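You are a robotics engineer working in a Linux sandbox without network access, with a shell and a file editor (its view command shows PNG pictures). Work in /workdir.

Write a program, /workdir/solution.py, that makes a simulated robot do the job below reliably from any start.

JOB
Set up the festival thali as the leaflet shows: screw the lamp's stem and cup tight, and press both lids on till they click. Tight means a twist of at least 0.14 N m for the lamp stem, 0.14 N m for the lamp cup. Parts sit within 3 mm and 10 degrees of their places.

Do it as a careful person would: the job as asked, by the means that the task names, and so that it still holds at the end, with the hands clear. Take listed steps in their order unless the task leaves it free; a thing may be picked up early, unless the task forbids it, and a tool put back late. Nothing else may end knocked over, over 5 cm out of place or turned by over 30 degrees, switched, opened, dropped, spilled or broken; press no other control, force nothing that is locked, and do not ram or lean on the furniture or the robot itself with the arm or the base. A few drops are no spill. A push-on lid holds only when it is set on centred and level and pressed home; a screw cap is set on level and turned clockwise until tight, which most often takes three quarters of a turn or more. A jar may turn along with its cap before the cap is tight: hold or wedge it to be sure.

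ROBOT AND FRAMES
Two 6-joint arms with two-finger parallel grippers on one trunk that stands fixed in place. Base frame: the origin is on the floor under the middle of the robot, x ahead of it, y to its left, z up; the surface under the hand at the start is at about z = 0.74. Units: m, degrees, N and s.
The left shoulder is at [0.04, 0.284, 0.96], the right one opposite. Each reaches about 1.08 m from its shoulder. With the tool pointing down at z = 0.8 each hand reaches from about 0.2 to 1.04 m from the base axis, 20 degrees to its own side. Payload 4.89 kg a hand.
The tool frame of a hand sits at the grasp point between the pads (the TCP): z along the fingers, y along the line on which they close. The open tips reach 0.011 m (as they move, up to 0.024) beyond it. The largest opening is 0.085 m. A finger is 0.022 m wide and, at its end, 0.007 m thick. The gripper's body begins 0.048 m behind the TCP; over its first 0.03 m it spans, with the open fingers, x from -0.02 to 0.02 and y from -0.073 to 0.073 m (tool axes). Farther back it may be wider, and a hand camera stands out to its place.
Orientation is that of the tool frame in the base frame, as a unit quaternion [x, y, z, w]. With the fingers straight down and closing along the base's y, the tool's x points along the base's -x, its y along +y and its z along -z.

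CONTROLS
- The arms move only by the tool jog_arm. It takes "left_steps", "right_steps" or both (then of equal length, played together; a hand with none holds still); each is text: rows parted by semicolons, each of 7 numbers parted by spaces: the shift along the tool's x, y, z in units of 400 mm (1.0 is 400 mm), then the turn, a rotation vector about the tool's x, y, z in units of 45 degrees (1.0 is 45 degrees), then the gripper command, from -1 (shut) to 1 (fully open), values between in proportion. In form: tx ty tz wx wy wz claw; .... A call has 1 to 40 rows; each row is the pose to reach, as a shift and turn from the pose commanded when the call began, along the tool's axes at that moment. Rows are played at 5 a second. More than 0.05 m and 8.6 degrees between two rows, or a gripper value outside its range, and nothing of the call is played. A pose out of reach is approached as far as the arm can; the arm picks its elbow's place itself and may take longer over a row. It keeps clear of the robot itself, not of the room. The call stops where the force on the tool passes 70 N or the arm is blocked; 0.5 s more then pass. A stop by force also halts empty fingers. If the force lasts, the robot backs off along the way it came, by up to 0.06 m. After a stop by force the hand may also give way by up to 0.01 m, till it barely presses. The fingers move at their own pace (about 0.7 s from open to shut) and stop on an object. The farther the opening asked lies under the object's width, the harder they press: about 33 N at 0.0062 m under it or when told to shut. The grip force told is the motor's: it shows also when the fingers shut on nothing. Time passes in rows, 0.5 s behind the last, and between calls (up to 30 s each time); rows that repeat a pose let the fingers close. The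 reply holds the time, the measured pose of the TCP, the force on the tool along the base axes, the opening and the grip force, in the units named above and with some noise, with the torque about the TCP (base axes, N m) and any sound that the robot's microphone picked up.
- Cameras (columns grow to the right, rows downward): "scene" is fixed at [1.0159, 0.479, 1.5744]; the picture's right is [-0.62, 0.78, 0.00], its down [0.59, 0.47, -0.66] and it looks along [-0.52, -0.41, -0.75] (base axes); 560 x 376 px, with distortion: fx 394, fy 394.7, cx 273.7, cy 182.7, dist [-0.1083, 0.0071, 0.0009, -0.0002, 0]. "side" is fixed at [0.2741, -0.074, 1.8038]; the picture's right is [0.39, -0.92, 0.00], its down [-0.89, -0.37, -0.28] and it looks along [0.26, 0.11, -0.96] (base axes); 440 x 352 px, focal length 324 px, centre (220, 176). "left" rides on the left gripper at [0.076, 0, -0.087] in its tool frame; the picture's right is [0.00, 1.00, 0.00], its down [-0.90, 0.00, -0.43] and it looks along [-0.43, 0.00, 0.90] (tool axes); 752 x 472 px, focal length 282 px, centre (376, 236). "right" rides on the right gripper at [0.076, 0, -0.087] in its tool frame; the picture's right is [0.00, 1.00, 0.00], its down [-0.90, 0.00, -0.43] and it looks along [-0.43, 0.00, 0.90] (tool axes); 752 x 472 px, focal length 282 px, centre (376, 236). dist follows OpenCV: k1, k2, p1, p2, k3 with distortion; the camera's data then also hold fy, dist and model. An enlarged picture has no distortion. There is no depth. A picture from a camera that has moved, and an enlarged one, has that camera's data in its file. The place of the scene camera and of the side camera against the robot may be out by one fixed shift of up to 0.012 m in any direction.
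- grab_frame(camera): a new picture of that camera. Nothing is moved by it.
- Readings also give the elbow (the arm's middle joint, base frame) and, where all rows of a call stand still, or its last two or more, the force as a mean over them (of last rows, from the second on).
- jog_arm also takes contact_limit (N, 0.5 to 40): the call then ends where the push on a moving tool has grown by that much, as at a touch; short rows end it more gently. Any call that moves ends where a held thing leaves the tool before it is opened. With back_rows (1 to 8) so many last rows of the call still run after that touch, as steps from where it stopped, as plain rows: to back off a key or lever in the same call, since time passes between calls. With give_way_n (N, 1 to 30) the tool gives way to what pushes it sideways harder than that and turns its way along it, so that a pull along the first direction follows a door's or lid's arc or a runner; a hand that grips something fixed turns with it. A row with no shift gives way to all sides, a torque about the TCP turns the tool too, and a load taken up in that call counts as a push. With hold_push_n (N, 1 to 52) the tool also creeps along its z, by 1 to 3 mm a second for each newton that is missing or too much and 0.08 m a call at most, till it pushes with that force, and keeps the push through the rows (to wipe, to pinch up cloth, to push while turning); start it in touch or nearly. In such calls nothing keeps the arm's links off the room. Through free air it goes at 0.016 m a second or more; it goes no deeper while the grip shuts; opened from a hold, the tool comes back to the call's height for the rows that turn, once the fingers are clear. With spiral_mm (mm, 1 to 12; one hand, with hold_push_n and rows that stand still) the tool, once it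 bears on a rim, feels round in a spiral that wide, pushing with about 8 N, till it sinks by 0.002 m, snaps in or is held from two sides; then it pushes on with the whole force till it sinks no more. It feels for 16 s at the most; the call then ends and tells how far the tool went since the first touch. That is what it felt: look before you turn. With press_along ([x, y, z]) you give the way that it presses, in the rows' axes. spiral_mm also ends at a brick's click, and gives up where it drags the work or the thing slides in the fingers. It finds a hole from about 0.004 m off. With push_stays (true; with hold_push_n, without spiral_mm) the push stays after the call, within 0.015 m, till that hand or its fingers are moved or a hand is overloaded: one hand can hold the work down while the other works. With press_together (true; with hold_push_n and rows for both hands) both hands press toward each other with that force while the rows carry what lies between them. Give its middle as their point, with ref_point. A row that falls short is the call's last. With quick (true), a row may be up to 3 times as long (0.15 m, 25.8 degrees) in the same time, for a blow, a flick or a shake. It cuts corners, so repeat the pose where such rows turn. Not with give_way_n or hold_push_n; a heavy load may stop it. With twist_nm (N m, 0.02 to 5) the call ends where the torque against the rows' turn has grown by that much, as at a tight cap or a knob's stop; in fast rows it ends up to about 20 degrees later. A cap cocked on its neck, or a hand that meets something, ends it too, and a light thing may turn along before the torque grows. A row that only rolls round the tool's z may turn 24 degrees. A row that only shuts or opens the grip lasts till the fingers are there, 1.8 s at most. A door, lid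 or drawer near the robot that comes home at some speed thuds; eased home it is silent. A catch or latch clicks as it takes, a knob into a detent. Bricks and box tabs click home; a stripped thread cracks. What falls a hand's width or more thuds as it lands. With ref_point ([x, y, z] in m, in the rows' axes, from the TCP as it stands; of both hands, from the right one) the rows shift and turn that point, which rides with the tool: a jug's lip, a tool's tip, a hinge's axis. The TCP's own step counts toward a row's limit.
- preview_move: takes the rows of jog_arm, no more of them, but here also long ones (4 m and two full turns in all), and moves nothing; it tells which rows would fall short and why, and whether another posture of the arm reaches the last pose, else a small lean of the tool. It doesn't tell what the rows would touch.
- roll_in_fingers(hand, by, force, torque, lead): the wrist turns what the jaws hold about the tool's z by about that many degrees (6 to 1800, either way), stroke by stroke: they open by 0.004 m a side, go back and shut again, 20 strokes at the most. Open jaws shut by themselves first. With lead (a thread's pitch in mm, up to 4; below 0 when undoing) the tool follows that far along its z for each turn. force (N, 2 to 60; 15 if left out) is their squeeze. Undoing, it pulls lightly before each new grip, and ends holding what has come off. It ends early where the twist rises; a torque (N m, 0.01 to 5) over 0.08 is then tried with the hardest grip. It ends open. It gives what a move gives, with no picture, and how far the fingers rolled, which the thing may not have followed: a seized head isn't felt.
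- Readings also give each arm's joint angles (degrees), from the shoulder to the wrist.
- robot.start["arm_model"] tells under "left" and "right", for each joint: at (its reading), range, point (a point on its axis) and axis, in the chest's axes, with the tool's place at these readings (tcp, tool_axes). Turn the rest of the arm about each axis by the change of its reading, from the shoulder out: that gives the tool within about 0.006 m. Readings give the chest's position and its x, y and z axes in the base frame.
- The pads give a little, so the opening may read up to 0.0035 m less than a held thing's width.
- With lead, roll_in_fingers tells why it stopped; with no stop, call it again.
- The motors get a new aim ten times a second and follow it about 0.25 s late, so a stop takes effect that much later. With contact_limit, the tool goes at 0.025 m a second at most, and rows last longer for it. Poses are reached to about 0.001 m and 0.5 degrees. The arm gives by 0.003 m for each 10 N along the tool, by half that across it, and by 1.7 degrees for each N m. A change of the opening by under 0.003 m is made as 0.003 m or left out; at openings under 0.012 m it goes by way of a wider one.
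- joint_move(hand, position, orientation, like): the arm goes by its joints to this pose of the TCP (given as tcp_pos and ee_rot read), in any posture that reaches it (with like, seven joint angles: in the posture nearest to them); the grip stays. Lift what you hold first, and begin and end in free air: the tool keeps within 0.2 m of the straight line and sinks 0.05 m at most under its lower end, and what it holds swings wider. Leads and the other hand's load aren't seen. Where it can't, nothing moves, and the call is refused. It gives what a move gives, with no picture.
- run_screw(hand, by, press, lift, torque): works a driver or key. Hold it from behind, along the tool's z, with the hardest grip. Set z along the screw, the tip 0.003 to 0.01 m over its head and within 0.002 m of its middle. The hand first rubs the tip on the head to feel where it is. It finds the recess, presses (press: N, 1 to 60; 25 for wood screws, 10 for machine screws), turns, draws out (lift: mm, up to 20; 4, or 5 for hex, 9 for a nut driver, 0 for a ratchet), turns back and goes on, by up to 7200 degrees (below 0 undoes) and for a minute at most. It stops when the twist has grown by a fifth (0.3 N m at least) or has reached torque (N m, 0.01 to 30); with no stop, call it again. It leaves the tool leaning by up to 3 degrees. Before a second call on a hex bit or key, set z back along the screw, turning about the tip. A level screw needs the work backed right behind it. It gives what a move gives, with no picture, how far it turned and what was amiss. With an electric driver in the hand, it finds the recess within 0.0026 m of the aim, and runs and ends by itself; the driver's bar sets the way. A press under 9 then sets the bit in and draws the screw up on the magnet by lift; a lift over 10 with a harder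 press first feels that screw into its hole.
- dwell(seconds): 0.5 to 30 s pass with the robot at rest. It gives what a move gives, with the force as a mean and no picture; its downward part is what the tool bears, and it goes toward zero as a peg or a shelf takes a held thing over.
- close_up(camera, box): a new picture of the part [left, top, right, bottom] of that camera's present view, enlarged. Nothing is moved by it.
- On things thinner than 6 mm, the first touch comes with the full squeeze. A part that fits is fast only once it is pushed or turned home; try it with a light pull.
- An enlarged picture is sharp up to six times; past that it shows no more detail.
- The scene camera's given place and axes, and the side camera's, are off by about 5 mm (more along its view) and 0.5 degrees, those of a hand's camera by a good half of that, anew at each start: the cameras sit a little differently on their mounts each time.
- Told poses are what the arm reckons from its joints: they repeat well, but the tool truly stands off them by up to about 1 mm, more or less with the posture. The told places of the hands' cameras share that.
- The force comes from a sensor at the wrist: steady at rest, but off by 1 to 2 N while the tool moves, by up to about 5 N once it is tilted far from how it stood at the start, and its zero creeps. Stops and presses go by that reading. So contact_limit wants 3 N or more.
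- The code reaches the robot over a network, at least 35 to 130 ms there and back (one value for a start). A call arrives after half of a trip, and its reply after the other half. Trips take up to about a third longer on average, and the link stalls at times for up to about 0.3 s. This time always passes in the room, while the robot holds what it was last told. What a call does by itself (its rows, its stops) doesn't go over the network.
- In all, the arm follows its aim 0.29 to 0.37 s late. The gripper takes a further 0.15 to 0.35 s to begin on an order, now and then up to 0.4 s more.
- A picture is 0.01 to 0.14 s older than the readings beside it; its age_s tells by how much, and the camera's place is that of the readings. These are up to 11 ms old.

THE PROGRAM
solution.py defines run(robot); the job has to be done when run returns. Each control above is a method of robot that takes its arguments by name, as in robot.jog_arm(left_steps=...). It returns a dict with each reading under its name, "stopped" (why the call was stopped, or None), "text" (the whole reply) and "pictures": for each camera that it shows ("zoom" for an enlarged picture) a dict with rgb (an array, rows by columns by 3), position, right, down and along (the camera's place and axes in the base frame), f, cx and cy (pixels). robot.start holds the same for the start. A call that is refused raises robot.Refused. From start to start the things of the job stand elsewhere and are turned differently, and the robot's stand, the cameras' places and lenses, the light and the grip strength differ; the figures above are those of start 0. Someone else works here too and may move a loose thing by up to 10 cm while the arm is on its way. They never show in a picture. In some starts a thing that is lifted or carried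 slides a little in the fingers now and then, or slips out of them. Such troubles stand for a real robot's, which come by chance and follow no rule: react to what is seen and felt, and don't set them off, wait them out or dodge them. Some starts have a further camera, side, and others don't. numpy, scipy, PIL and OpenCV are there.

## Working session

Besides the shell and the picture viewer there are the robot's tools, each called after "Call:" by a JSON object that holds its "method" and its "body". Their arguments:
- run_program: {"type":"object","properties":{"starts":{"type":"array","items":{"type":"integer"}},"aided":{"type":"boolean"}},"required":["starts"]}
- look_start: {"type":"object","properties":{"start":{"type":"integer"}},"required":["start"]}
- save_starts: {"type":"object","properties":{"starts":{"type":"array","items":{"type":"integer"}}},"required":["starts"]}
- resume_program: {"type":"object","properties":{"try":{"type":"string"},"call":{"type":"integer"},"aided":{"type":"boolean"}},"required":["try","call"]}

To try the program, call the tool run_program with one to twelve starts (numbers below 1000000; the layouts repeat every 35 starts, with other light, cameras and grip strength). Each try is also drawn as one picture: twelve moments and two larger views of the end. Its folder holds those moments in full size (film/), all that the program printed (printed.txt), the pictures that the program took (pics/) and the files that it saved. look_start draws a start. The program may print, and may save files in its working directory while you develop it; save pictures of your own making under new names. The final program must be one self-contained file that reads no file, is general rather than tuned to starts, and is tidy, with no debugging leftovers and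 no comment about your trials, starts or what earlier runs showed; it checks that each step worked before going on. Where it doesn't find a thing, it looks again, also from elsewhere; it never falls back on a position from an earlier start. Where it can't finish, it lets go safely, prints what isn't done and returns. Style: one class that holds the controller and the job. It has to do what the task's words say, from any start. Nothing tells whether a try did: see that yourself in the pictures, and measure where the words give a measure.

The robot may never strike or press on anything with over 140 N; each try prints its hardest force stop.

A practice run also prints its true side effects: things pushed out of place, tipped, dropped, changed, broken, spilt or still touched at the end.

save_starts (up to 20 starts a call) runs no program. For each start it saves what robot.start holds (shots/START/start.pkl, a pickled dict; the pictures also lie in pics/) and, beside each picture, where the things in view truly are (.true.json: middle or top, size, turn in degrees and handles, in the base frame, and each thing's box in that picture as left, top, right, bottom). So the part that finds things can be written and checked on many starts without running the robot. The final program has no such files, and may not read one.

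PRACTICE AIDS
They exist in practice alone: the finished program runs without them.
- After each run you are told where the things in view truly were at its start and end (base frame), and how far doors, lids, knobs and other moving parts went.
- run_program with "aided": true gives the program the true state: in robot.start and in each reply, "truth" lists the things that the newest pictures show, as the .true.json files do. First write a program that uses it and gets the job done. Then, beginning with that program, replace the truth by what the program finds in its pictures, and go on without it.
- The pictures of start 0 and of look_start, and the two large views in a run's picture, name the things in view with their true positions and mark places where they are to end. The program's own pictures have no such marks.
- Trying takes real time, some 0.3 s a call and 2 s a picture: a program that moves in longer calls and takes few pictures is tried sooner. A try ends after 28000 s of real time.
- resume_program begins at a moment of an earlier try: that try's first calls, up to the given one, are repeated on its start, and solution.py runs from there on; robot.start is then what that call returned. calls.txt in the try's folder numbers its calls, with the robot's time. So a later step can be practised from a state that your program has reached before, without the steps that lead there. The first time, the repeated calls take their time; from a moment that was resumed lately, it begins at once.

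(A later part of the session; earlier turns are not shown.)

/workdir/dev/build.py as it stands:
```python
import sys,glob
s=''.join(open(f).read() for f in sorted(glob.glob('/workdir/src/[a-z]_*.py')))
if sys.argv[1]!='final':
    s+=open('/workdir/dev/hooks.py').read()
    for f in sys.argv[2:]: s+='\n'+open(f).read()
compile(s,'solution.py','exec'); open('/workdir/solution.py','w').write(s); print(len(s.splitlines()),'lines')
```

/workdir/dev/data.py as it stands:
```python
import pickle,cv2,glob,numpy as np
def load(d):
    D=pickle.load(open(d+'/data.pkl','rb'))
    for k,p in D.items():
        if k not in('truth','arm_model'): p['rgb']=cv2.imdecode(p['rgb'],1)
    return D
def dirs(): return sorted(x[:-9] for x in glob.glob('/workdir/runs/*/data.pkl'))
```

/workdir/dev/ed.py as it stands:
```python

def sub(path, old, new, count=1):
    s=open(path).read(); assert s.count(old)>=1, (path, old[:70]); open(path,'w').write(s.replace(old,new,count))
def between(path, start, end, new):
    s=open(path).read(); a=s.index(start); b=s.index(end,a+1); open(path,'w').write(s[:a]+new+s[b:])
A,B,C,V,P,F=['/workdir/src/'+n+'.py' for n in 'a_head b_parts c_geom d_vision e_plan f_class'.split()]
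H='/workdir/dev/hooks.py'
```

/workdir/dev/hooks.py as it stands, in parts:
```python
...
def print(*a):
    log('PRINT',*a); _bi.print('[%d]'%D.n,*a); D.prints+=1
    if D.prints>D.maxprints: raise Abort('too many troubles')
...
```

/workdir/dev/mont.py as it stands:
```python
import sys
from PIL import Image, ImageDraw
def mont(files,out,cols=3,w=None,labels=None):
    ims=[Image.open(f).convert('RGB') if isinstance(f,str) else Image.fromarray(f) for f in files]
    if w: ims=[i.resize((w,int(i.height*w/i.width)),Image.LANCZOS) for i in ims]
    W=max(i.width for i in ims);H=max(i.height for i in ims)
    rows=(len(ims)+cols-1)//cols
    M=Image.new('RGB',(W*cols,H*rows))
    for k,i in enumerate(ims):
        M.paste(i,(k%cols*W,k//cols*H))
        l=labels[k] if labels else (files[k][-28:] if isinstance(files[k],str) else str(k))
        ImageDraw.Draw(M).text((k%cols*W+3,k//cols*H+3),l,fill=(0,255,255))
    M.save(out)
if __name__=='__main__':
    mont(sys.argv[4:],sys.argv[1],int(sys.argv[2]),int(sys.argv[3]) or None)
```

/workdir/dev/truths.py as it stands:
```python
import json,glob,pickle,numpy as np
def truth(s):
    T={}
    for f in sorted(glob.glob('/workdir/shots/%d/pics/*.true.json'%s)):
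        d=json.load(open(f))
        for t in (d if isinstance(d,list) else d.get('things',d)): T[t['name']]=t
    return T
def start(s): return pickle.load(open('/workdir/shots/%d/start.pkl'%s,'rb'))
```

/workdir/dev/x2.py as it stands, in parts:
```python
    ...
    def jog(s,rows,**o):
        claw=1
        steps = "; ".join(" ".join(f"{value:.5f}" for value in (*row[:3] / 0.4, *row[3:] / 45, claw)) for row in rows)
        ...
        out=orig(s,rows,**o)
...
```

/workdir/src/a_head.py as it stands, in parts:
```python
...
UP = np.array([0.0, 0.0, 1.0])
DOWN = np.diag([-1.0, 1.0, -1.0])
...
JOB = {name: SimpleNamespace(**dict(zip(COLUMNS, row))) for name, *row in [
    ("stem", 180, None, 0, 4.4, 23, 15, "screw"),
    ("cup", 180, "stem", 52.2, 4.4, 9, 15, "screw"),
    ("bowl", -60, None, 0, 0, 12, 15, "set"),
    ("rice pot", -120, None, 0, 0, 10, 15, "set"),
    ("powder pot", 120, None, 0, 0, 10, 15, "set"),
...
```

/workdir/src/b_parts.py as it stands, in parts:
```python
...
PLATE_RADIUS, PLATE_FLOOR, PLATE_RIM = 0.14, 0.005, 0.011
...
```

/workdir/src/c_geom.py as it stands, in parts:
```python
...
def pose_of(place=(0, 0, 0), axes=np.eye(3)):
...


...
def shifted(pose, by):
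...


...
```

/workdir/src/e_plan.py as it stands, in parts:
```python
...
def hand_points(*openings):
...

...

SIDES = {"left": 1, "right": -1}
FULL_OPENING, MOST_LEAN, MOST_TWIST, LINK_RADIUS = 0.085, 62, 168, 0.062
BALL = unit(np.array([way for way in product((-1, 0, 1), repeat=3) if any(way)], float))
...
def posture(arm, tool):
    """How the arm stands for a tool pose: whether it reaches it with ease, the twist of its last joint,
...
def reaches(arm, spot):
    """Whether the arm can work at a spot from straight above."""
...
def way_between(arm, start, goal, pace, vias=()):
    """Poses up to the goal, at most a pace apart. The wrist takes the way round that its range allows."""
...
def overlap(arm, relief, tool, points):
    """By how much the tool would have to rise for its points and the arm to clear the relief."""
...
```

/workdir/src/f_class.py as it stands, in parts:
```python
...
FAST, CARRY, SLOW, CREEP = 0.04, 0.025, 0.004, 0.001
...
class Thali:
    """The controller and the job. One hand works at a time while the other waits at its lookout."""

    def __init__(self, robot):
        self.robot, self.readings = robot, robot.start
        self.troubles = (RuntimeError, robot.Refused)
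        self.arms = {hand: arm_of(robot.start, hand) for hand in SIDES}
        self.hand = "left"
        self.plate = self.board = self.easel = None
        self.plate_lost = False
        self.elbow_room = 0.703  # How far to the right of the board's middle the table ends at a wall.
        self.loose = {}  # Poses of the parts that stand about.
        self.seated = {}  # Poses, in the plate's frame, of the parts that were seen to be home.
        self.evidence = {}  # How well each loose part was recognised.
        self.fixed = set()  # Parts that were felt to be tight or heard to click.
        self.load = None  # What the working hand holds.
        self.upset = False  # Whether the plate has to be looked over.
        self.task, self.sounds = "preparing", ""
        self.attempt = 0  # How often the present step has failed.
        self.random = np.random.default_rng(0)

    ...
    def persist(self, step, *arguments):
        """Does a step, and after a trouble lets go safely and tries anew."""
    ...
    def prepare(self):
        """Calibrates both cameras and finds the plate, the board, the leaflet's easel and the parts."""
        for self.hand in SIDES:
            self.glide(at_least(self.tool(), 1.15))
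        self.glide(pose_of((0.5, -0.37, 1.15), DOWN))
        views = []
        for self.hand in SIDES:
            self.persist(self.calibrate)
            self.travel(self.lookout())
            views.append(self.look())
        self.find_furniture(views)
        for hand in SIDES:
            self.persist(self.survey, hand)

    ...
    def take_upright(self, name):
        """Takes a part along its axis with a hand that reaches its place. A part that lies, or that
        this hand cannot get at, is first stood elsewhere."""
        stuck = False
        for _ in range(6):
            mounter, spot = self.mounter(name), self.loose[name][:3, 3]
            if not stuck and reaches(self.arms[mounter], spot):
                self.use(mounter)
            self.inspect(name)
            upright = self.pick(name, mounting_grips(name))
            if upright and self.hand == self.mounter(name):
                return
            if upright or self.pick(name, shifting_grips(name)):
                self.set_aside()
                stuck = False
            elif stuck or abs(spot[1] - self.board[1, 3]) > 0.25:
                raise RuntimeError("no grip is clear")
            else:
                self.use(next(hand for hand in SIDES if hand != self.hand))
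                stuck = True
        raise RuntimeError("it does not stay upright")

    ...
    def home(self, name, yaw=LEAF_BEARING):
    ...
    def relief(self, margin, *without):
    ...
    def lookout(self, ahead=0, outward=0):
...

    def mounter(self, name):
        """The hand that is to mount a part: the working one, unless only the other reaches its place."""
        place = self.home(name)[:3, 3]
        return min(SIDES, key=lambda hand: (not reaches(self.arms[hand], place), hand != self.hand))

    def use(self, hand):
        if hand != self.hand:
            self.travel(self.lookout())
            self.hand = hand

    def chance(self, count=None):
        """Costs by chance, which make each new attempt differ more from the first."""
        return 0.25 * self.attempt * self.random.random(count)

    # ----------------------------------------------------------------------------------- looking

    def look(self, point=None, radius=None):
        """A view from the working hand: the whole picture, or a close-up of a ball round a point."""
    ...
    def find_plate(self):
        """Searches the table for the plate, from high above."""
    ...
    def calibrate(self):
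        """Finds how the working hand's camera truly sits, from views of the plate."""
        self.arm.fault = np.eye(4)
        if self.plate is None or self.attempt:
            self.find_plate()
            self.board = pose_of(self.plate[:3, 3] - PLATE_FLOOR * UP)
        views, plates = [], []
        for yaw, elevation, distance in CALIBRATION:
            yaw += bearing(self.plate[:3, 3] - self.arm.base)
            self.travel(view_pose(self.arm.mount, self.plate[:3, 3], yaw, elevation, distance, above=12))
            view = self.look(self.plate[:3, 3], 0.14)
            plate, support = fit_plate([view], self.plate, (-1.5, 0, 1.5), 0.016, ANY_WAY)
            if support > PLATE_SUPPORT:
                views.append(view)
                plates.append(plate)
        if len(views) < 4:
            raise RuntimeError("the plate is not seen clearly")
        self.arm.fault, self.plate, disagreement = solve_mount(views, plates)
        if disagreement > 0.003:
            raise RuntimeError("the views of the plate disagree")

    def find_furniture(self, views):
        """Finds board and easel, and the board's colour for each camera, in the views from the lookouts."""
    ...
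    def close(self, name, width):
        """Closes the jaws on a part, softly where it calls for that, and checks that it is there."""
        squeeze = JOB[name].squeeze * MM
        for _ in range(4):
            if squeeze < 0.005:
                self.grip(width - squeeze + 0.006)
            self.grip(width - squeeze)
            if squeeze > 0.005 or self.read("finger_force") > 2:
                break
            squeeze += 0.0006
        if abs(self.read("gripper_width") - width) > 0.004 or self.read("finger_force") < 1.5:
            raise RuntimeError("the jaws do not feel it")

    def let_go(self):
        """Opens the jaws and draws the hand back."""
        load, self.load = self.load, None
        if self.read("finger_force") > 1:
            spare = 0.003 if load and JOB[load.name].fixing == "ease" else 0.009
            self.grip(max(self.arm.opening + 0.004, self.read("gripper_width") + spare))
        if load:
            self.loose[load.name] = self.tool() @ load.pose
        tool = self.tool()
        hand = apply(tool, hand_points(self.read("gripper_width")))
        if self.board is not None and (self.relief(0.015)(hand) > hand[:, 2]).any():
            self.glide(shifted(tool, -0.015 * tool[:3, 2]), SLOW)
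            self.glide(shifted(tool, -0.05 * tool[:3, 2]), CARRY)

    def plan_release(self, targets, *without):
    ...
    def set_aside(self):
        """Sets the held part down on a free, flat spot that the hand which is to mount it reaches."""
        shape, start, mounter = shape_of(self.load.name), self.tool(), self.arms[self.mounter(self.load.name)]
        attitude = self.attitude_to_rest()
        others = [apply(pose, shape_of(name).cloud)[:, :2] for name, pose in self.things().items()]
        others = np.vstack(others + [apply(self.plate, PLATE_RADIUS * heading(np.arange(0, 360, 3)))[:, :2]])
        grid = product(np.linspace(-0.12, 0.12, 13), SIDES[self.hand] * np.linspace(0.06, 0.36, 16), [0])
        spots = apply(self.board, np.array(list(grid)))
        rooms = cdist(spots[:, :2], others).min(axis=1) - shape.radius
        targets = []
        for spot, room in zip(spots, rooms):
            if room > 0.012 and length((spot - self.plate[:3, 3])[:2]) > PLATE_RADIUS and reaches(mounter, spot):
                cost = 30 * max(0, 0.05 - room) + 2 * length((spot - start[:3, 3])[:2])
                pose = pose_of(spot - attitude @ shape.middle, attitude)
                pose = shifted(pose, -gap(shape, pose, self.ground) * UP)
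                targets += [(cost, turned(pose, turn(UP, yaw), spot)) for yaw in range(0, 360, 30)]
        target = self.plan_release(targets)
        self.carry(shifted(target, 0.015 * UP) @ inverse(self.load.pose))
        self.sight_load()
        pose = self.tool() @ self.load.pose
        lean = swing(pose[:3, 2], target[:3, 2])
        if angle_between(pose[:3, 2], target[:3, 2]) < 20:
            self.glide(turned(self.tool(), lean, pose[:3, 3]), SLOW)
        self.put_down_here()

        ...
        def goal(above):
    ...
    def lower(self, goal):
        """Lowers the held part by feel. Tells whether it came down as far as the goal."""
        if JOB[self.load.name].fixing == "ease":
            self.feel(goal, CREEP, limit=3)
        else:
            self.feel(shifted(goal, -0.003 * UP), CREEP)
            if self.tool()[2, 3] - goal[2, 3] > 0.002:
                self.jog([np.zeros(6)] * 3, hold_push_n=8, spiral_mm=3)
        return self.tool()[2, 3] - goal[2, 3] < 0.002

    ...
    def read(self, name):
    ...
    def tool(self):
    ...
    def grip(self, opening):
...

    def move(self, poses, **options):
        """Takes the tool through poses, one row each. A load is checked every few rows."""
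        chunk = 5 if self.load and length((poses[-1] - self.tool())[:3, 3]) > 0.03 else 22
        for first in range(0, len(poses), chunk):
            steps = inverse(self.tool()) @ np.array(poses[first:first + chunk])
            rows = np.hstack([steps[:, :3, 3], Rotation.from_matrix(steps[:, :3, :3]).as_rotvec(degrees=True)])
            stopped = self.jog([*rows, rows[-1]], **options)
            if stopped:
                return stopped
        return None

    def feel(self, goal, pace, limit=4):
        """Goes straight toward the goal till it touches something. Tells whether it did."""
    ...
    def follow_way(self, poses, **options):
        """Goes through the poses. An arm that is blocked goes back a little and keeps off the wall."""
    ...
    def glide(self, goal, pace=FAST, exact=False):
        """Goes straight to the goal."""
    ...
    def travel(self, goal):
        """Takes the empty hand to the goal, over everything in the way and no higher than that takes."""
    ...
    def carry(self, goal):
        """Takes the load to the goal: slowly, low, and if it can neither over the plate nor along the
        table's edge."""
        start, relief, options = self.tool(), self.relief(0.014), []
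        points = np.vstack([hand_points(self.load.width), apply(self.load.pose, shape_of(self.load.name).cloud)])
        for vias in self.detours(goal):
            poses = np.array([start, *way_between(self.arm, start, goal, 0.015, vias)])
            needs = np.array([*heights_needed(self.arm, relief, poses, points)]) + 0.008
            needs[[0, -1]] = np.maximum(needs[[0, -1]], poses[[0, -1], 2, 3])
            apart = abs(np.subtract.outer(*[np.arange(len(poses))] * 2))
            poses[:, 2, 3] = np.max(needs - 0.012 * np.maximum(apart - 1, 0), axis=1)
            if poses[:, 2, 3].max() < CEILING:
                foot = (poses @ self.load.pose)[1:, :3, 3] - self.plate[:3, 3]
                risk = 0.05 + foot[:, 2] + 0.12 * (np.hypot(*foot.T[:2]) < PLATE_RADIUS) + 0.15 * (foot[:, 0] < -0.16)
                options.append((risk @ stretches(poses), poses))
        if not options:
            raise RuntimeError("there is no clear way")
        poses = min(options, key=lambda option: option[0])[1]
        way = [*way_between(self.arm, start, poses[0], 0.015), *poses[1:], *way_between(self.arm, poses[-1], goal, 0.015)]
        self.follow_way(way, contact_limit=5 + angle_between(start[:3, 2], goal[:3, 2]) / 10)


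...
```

```bash
cd /workdir/dev && cat > /tmp/e1.py <<'EOF'
from ed import *
sub(F,'One hand works at a time while the other waits at its lookout."""','One hand works at a time while the other waits aside."""')
sub(F,'''        self.glide(pose_of((0.5, -0.37, 1.15), DOWN))
        views = []
        for self.hand in SIDES:
            self.persist(self.calibrate)
            self.travel(self.lookout())
            views.append(self.look())
''','''        self.glide(pose_of((0.4, -0.38, 1.15), DOWN))
        views = []
        for self.hand in SIDES:
            self.persist(self.calibrate)
            self.travel(self.lookout())
            views.append(self.look())
            self.stand_by()
''')
sub(F,'''            mounter, spot = self.mounter(name), self.loose[name][:3, 3]
            if not stuck and reaches(self.arms[mounter], spot):
                self.use(mounter)
''','''            mounter, spot = self.mounter(name), self.loose[name][:3, 3]
            if not stuck and self.works_at(mounter, spot):
                self.use(mounter)
''')
sub(F,'''            elif stuck or abs(spot[1] - self.board[1, 3]) > 0.25:
                raise RuntimeError("no grip is clear")
            else:
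                self.use(next(hand for hand in SIDES if hand != self.hand))
                stuck = True
''','''            elif stuck or not self.works_at(OTHER[self.hand], spot):
                raise RuntimeError("no grip is clear")
            else:
                self.use(OTHER[self.hand])
                stuck = True
''')
sub(P,'SIDES = {"left": 1, "right": -1}\n','SIDES, OTHER = {"left": 1, "right": -1}, {"left": "right", "right": "left"}\n')
sub(F,'''        try:
            self.travel(self.lookout())
        except''','''        try:
            self.stand_by()
        except''')
sub(F,'''    def mounter(self, name):''','''    def works_at(self, hand, spot):
        """Whether a hand reaches a spot without straying far to the other's side."""
        return reaches(self.arms[hand], spot) and SIDES[hand] * (self.board[1, 3] - spot[1]) < 0.28

    def mounter(self, name):''')
sub(F,'''        if hand != self.hand:
            self.travel(self.lookout())
            self.hand = hand
''','''        if hand != self.hand:
            self.stand_by()
            self.hand = hand

    def stand_by(self):
        """Takes the working hand out of the other's way."""
        if self.board is not None:
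            self.travel(pose_of((0.36, self.board[1, 3] + SIDES[self.hand] * 0.5, 1.15), DOWN))
''')
sub(F,'self.tool(), self.arms[self.mounter(self.load.name)]','self.tool(), self.mounter(self.load.name)')
sub(F,'PLATE_RADIUS and reaches(mounter, spot):','PLATE_RADIUS and self.works_at(mounter, spot):')
between(F,'    def move(self, poses','        for first in range','''    def move(self, poses, chunk=22, **options):
        """Takes the tool through poses, one row each and a chunk of them in a call."""
''')
sub(F,'self.follow_way(way, contact_limit=5 +','self.follow_way(way, chunk=5, contact_limit=5 +')
sub(F,'''        if JOB[self.load.name].fixing == "ease":
            self.feel(goal, CREEP, limit=3)
        else:
            self.feel(shifted(goal, -0.003 * UP), CREEP)
            if self.tool()[2, 3] - goal[2, 3] > 0.002:
                self.jog([np.zeros(6)] * 3, hold_push_n=8, spiral_mm=3)
        return''','''        if JOB[self.load.name].fixing == "ease":
            self.feel(goal, CREEP, limit=3)
            return self.tool()[2, 3] - goal[2, 3] < 0.003
        self.feel(shifted(goal, -0.003 * UP), CREEP)
        if self.tool()[2, 3] - goal[2, 3] > 0.002:
            self.jog([np.zeros(6)] * 3, hold_push_n=8, spiral_mm=3)
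        return''')
sub(F,'''            self.glide(shifted(tool, -0.015 * tool[:3, 2]), SLOW)
            self.glide(shifted(tool, -0.05 * tool[:3, 2]), CARRY)
''','''            self.move(way_between(self.arm, tool, shifted(tool, -0.015 * tool[:3, 2]), SLOW))
            self.glide(shifted(tool, -0.05 * tool[:3, 2]), CARRY)
''')
EOF
python3 /tmp/e1.py && cat off.py | head -60 && cat truths.py
```

```text
Traceback (most recent call last):
  File "/tmp/e1.py", line 1, in <module>
    from ed import *
ModuleNotFoundError: No module named 'ed'
```

```bash
cd /workdir/dev && PYTHONPATH=. python3 /tmp/e1.py && cat off.py | head -70 && cat truths.py
```

```text
"""offline planner test on the true layouts"""
from vis import *
from truths import *
import time
class R:
    Refused=ValueError
def true_pose(n,t,ground):
    sh=shape_of(n); best=None
    for az in range(0,360,15):
        A=turn(UP,az)@turn((0,1,0),t['tilt'])@turn(UP,t['yaw']-az); p=pose_of(np.array(t['centre'])-A@sh.middle,A); g=abs(gap(sh,p,ground))
        if best is None or g<best[0]-1e-4: best=g,p
    return best[1]
for s in map(int,sys.argv[1:]) if sys.argv[1:] else range(35):
    T=truth(s); r=R(); r.start=start(s); X=Thali(r)
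    X.plate=pose_of([*T['thali plate']['centre'][:2],.754]); X.board=pose_of([*T['green project board']['centre'][:2],.749]); L=T.get('thali leaflet',dict(centre=X.plate[:3,3]+[.31,0,0],yaw=-90)); X.easel=pose_of([*L['centre'][:2],.74],turn(UP,L['yaw']+90))
    X.loose={n:true_pose(n,T[TN[n]],X.ground) for n in JOB}; out=''; t0=time.time()
    for n in JOB:
        X.hand=X.hand_for(X.loose[n][:3,3]); p=X.plan_grip(n,mounting_grips(n))
        if p is None:
            p=X.plan_grip(n,shifting_grips(n))
            out+=' | %s(%d) '%(n,T[TN[n]]['tilt'])+('NONE' if p is None else 'lean%.0f phi%.0f rest%.0f w%.0f'%(angle_between(p[1][:3,2],-UP),angle_between(p[0].tool[:3,2],-UP),angle_between(p[0].rest[:,2],UP),p[0].width*1e3))
        elif p[0].cost>0 or p[2]-p[0].width<.015: out+=' | %s(%d) tight'%(n,T[TN[n]]['tilt'])
        del X.loose[n]
    print(s,out,'%.0fs'%(time.time()-t0))
import json,glob,pickle,numpy as np
def truth(s):
    T={}
    for f in sorted(glob.glob('/workdir/shots/%d/pics/*.true.json'%s)):
        d=json.load(open(f))
        for t in (d if isinstance(d,list) else d.get('things',d)): T[t['name']]=t
    return T
def start(s): return pickle.load(open('/workdir/shots/%d/start.pkl'%s,'rb'))
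```

```bash
cd /workdir/dev && cat > /tmp/e2.py <<'EOF'
from ed import *
sub(F,'''self.read("finger_force") < 1.5:
            raise RuntimeError("the jaws do not feel it")''','''self.read("finger_force") < 1.5:
            self.grip(max(width, self.read("gripper_width")) + 0.007)
            raise RuntimeError("the jaws do not feel it")''')
EOF
PYTHONPATH=. python3 /tmp/e2.py; cat > /tmp/sb.py <<'EOF'
from vis import *
from truths import *
class R: Refused=ValueError
for s in range(35):
    T=truth(s); r=R(); r.start=start(s); X=Thali(r)
    X.plate=pose_of([*T['thali plate']['centre'][:2],.754]); X.board=pose_of([*T['green project board']['centre'][:2],.749])
    out=[]
    for h in SIDES:
        X.hand=h; p=pose_of((0.36, X.board[1, 3] + SIDES[h] * 0.5, 1.15), DOWN)
        st=posture(X.arm,p); out.append((h,round(overlap(X.arm,X.relief(0.018),p,hand_points(.085)),2),round(st.twist),round(abs(st.links[:,1]-X.board[1,3]).max(),3), [n[:4] for n in JOB if not reaches(X.arm,X.home(n)[:3,3])]))
    print(s,X.board[:2,3].round(2),out, np.round(r.start['left_tcp_pos'],2),np.round(r.start['right_tcp_pos'],2))
EOF
PYTHONPATH=. python3 /tmp/sb.py | cut -c1-210
```

```text
Traceback (most recent call last):
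  File "/tmp/sb.py", line 1, in <module>
    from vis import *
  File "/workdir/dev/vis.py", line 3, in <module>
    for _f in sorted(glob.glob('/workdir/src/[a-f]_*.py')): exec(compile(open(_f).read(),_f,'exec'))
                                                            ~~~~^^^^^^^^^^^^^^^^^^^^^^^^^^^^^^^^^^^^
  File "/workdir/src/a_head.py", line 13, in <module>
    import cv2
ModuleNotFoundError: No module named 'cv2'
```

```bash
cd /workdir/dev && echo $PYTHONPATH; PYTHONPATH=.:$PYTHONPATH python3 /tmp/sb.py | cut -c1-210
```

```text
0 [0.57 0.02] [('left', -0.39, 43, np.float64(0.59), []), ('right', -0.39, -37, np.float64(0.608), [])] [0.59 0.2  1.05] [ 0.69 -0.38  1.03]
1 [ 0.52 -0.03] [('left', -0.39, 36, np.float64(0.613), []), ('right', -0.39, -45, np.float64(0.586), [])] [0.55 0.13 0.99] [ 0.51 -0.39  1.08]
2 [0.52 0.02] [('left', -0.39, 44, np.float64(0.59), []), ('right', -0.39, -37, np.float64(0.608), [])] [0.62 0.08 1.03] [ 0.61 -0.52  1.04]
3 [0.62 0.07] [('left', -0.39, 50, np.float64(0.571), []), ('right', -0.39, -28, np.float64(0.632), [])] [0.62 0.12 1.  ] [ 0.54 -0.45  1.01]
4 [ 0.62 -0.03] [('left', -0.39, 36, np.float64(0.613), []), ('right', -0.39, -45, np.float64(0.586), [])] [0.55 0.11 1.05] [ 0.55 -0.51  1.05]
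5 [0.57 0.07] [('left', -0.39, 50, np.float64(0.571), []), ('right', -0.39, -28, np.float64(0.632), [])] [0.55 0.11 1.04] [ 0.58 -0.42  1.07]
6 [0.68 0.07] [('left', -0.39, 50, np.float64(0.571), []), ('right', -0.39, -28, np.float64(0.632), [])] [0.53 0.17 1.03] [ 0.65 -0.25  0.98]
7 [0.62 0.02] [('left', -0.39, 44, np.float64(0.59), []), ('right', -0.39, -37, np.float64(0.608), [])] [0.59 0.13 1.02] [ 0.61 -0.29  1.01]
8 [0.62 0.12] [('left', -0.39, 56, np.float64(0.562), []), ('right', -0.39, -19, np.float64(0.657), [])] [0.66 0.17 1.01] [ 0.55 -0.29  1.09]
9 [ 0.62 -0.03] [('left', -0.39, 36, np.float64(0.613), []), ('right', -0.39, -45, np.float64(0.586), [])] [0.56 0.07 1.09] [ 0.44 -0.47  1.08]
10 [0.57 0.02] [('left', -0.39, 43, np.float64(0.59), []), ('right', -0.39, -37, np.float64(0.608), [])] [0.54 0.16 1.07] [ 0.55 -0.38  1.09]
11 [0.52 0.07] [('left', -0.39, 50, np.float64(0.571), []), ('right', -0.39, -28, np.float64(0.632), [])] [0.64 0.22 0.99] [ 0.69 -0.41  1.07]
12 [0.68 0.12] [('left', -0.39, 56, np.float64(0.562), []), ('right', -0.39, -19, np.float64(0.657), ['bell', 'crow', 'coco'])] [0.6  0.21 1.08] [ 0.56 -0.21  1.06]
13 [0.72 0.02] [('left', -0.39, 44, np.float64(0.59), []), ('right', -0.39, -37, np.float64(0.608), [])] [0.56 0.07 1.05] [ 0.54 -0.31  1.07]
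14 [0.72 0.07] [('left', -0.39, 50, np.float64(0.571), []), ('right', -0.39, -28, np.float64(0.632), ['bell', 'urn', 'crow', 'coco'])] [0.55 0.11 1.08] [ 0.54 -0.29  1.09]
15 [0.72 0.07] [('left', -0.39, 50, np.float64(0.571), []), ('right', -0.39, -28, np.float64(0.632), ['bell', 'urn', 'crow', 'coco'])] [0.62 0.21 1.01] [ 0.63 -0.38  1.04]
16 [ 0.62 -0.03] [('left', -0.39, 36, np.float64(0.613), []), ('right', -0.39, -45, np.float64(0.586), [])] [0.62 0.11 0.98] [ 0.47 -0.46  1.06]
17 [0.68 0.07] [('left', -0.39, 50, np.float64(0.571), []), ('right', -0.39, -28, np.float64(0.632), [])] [0.55 0.11 1.08] [ 0.6  -0.4   1.08]
18 [0.62 0.02] [('left', -0.39, 44, np.float64(0.59), []), ('right', -0.39, -37, np.float64(0.608), [])] [0.55 0.11 1.02] [ 0.62 -0.36  1.08]
19 [0.62 0.02] [('left', -0.39, 43, np.float64(0.591), []), ('right', -0.39, -37, np.float64(0.608), [])] [0.55 0.1  1.04] [ 0.51 -0.32  1.06]
20 [0.57 0.12] [('left', -0.39, 55, np.float64(0.562), []), ('right', -0.39, -19, np.float64(0.657), [])] [0.57 0.26 1.03] [ 0.65 -0.26  1.09]
21 [0.68 0.12] [('left', -0.39, 55, np.float64(0.562), []), ('right', -0.39, -19, np.float64(0.657), ['bell', 'crow', 'coco'])] [0.52 0.2  1.02] [ 0.63 -0.32  1.02]
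22 [ 0.57 -0.03] [('left', -0.39, 36, np.float64(0.613), []), ('right', -0.39, -45, np.float64(0.586), [])] [0.56 0.06 1.06] [ 0.47 -0.38  1.09]
23 [ 0.68 -0.03] [('left', -0.39, 36, np.float64(0.613), []), ('right', -0.39, -45, np.float64(0.586), [])] [0.61 0.07 1.  ] [ 0.54 -0.41  1.06]
24 [0.57 0.12] [('left', -0.39, 56, np.float64(0.562), []), ('right', -0.39, -19, np.float64(0.657), [])] [0.7  0.38 1.02] [ 0.55 -0.24  1.04]
25 [0.68 0.02] [('left', -0.39, 43, np.float64(0.59), []), ('right', -0.39, -37, np.float64(0.608), [])] [0.65 0.05 1.  ] [ 0.58 -0.46  1.06]
26 [0.68 0.07] [('left', -0.39, 50, np.float64(0.571), []), ('right', -0.39, -28, np.float64(0.632), [])] [0.56 0.24 1.06] [ 0.58 -0.27  1.06]
27 [0.57 0.02] [('left', -0.39, 43, np.float64(0.59), []), ('right', -0.39, -37, np.float64(0.608), [])] [0.56 0.07 1.08] [ 0.68 -0.42  1.04]
28 [0.57 0.07] [('left', -0.39, 50, np.float64(0.571), []), ('right', -0.39, -28, np.float64(0.632), [])] [0.55 0.11 1.06] [ 0.59 -0.36  1.05]
29 [0.57 0.12] [('left', -0.39, 56, np.float64(0.562), []), ('right', -0.39, -19, np.float64(0.657), [])] [0.55 0.11 0.99] [ 0.54 -0.27  1.08]
30 [0.62 0.07] [('left', -0.39, 50, np.float64(0.571), []), ('right', -0.39, -28, np.float64(0.632), [])] [0.57 0.18 1.05] [ 0.56 -0.33  0.98]
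31 [0.72 0.07] [('left', -0.39, 50, np.float64(0.571), []), ('right', -0.39, -28, np.float64(0.632), ['bell', 'urn', 'crow', 'coco'])] [0.53 0.18 1.03] [ 0.66 -0.35  1.  ]
32 [0.68 0.07] [('left', -0.39, 50, np.float64(0.571), []), ('right', -0.39, -28, np.float64(0.632), [])] [0.67 0.22 1.  ] [ 0.59 -0.37  1.07]
33 [0.62 0.12] [('left', -0.39, 55, np.float64(0.562), []), ('right', -0.39, -19, np.float64(0.657), [])] [0.64 0.24 1.04] [ 0.53 -0.28  1.  ]
34 [0.57 0.12] [('left', -0.39, 55, np.float64(0.562), []), ('right', -0.39, -19, np.float64(0.657), [])] [0.64 0.23 1.06] [ 0.47 -0.31  1.06]
```

```bash
cd /workdir/dev && cat > /tmp/e3.py <<'EOF'
import sys; sys.path.insert(0,'/workdir/dev')
from ed import *
between(F,'''        views = []
        for self.hand in SIDES:
            self.persist(self.calibrate)''','        self.find_furniture(views)','''        self.hand = "left"
        self.persist(self.find_plate)
        self.hand, self.board, views = "right", pose_of(self.plate[:3, 3] - PLATE_FLOOR * UP), []
        for hand in SIDES:
            self.use(hand)
            self.persist(self.calibrate)
            self.travel(self.lookout())
            views.append(self.look())
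''')
sub(F,'''        if self.plate is None or self.attempt:
            self.find_plate()
            self.board = pose_of(self.plate[:3, 3] - PLATE_FLOOR * UP)
''','''        if self.attempt:
            self.find_plate()
''')
EOF
python3 /tmp/e3.py; cd ..; python3 dev/build.py dev
```

```text
1981 lines
```

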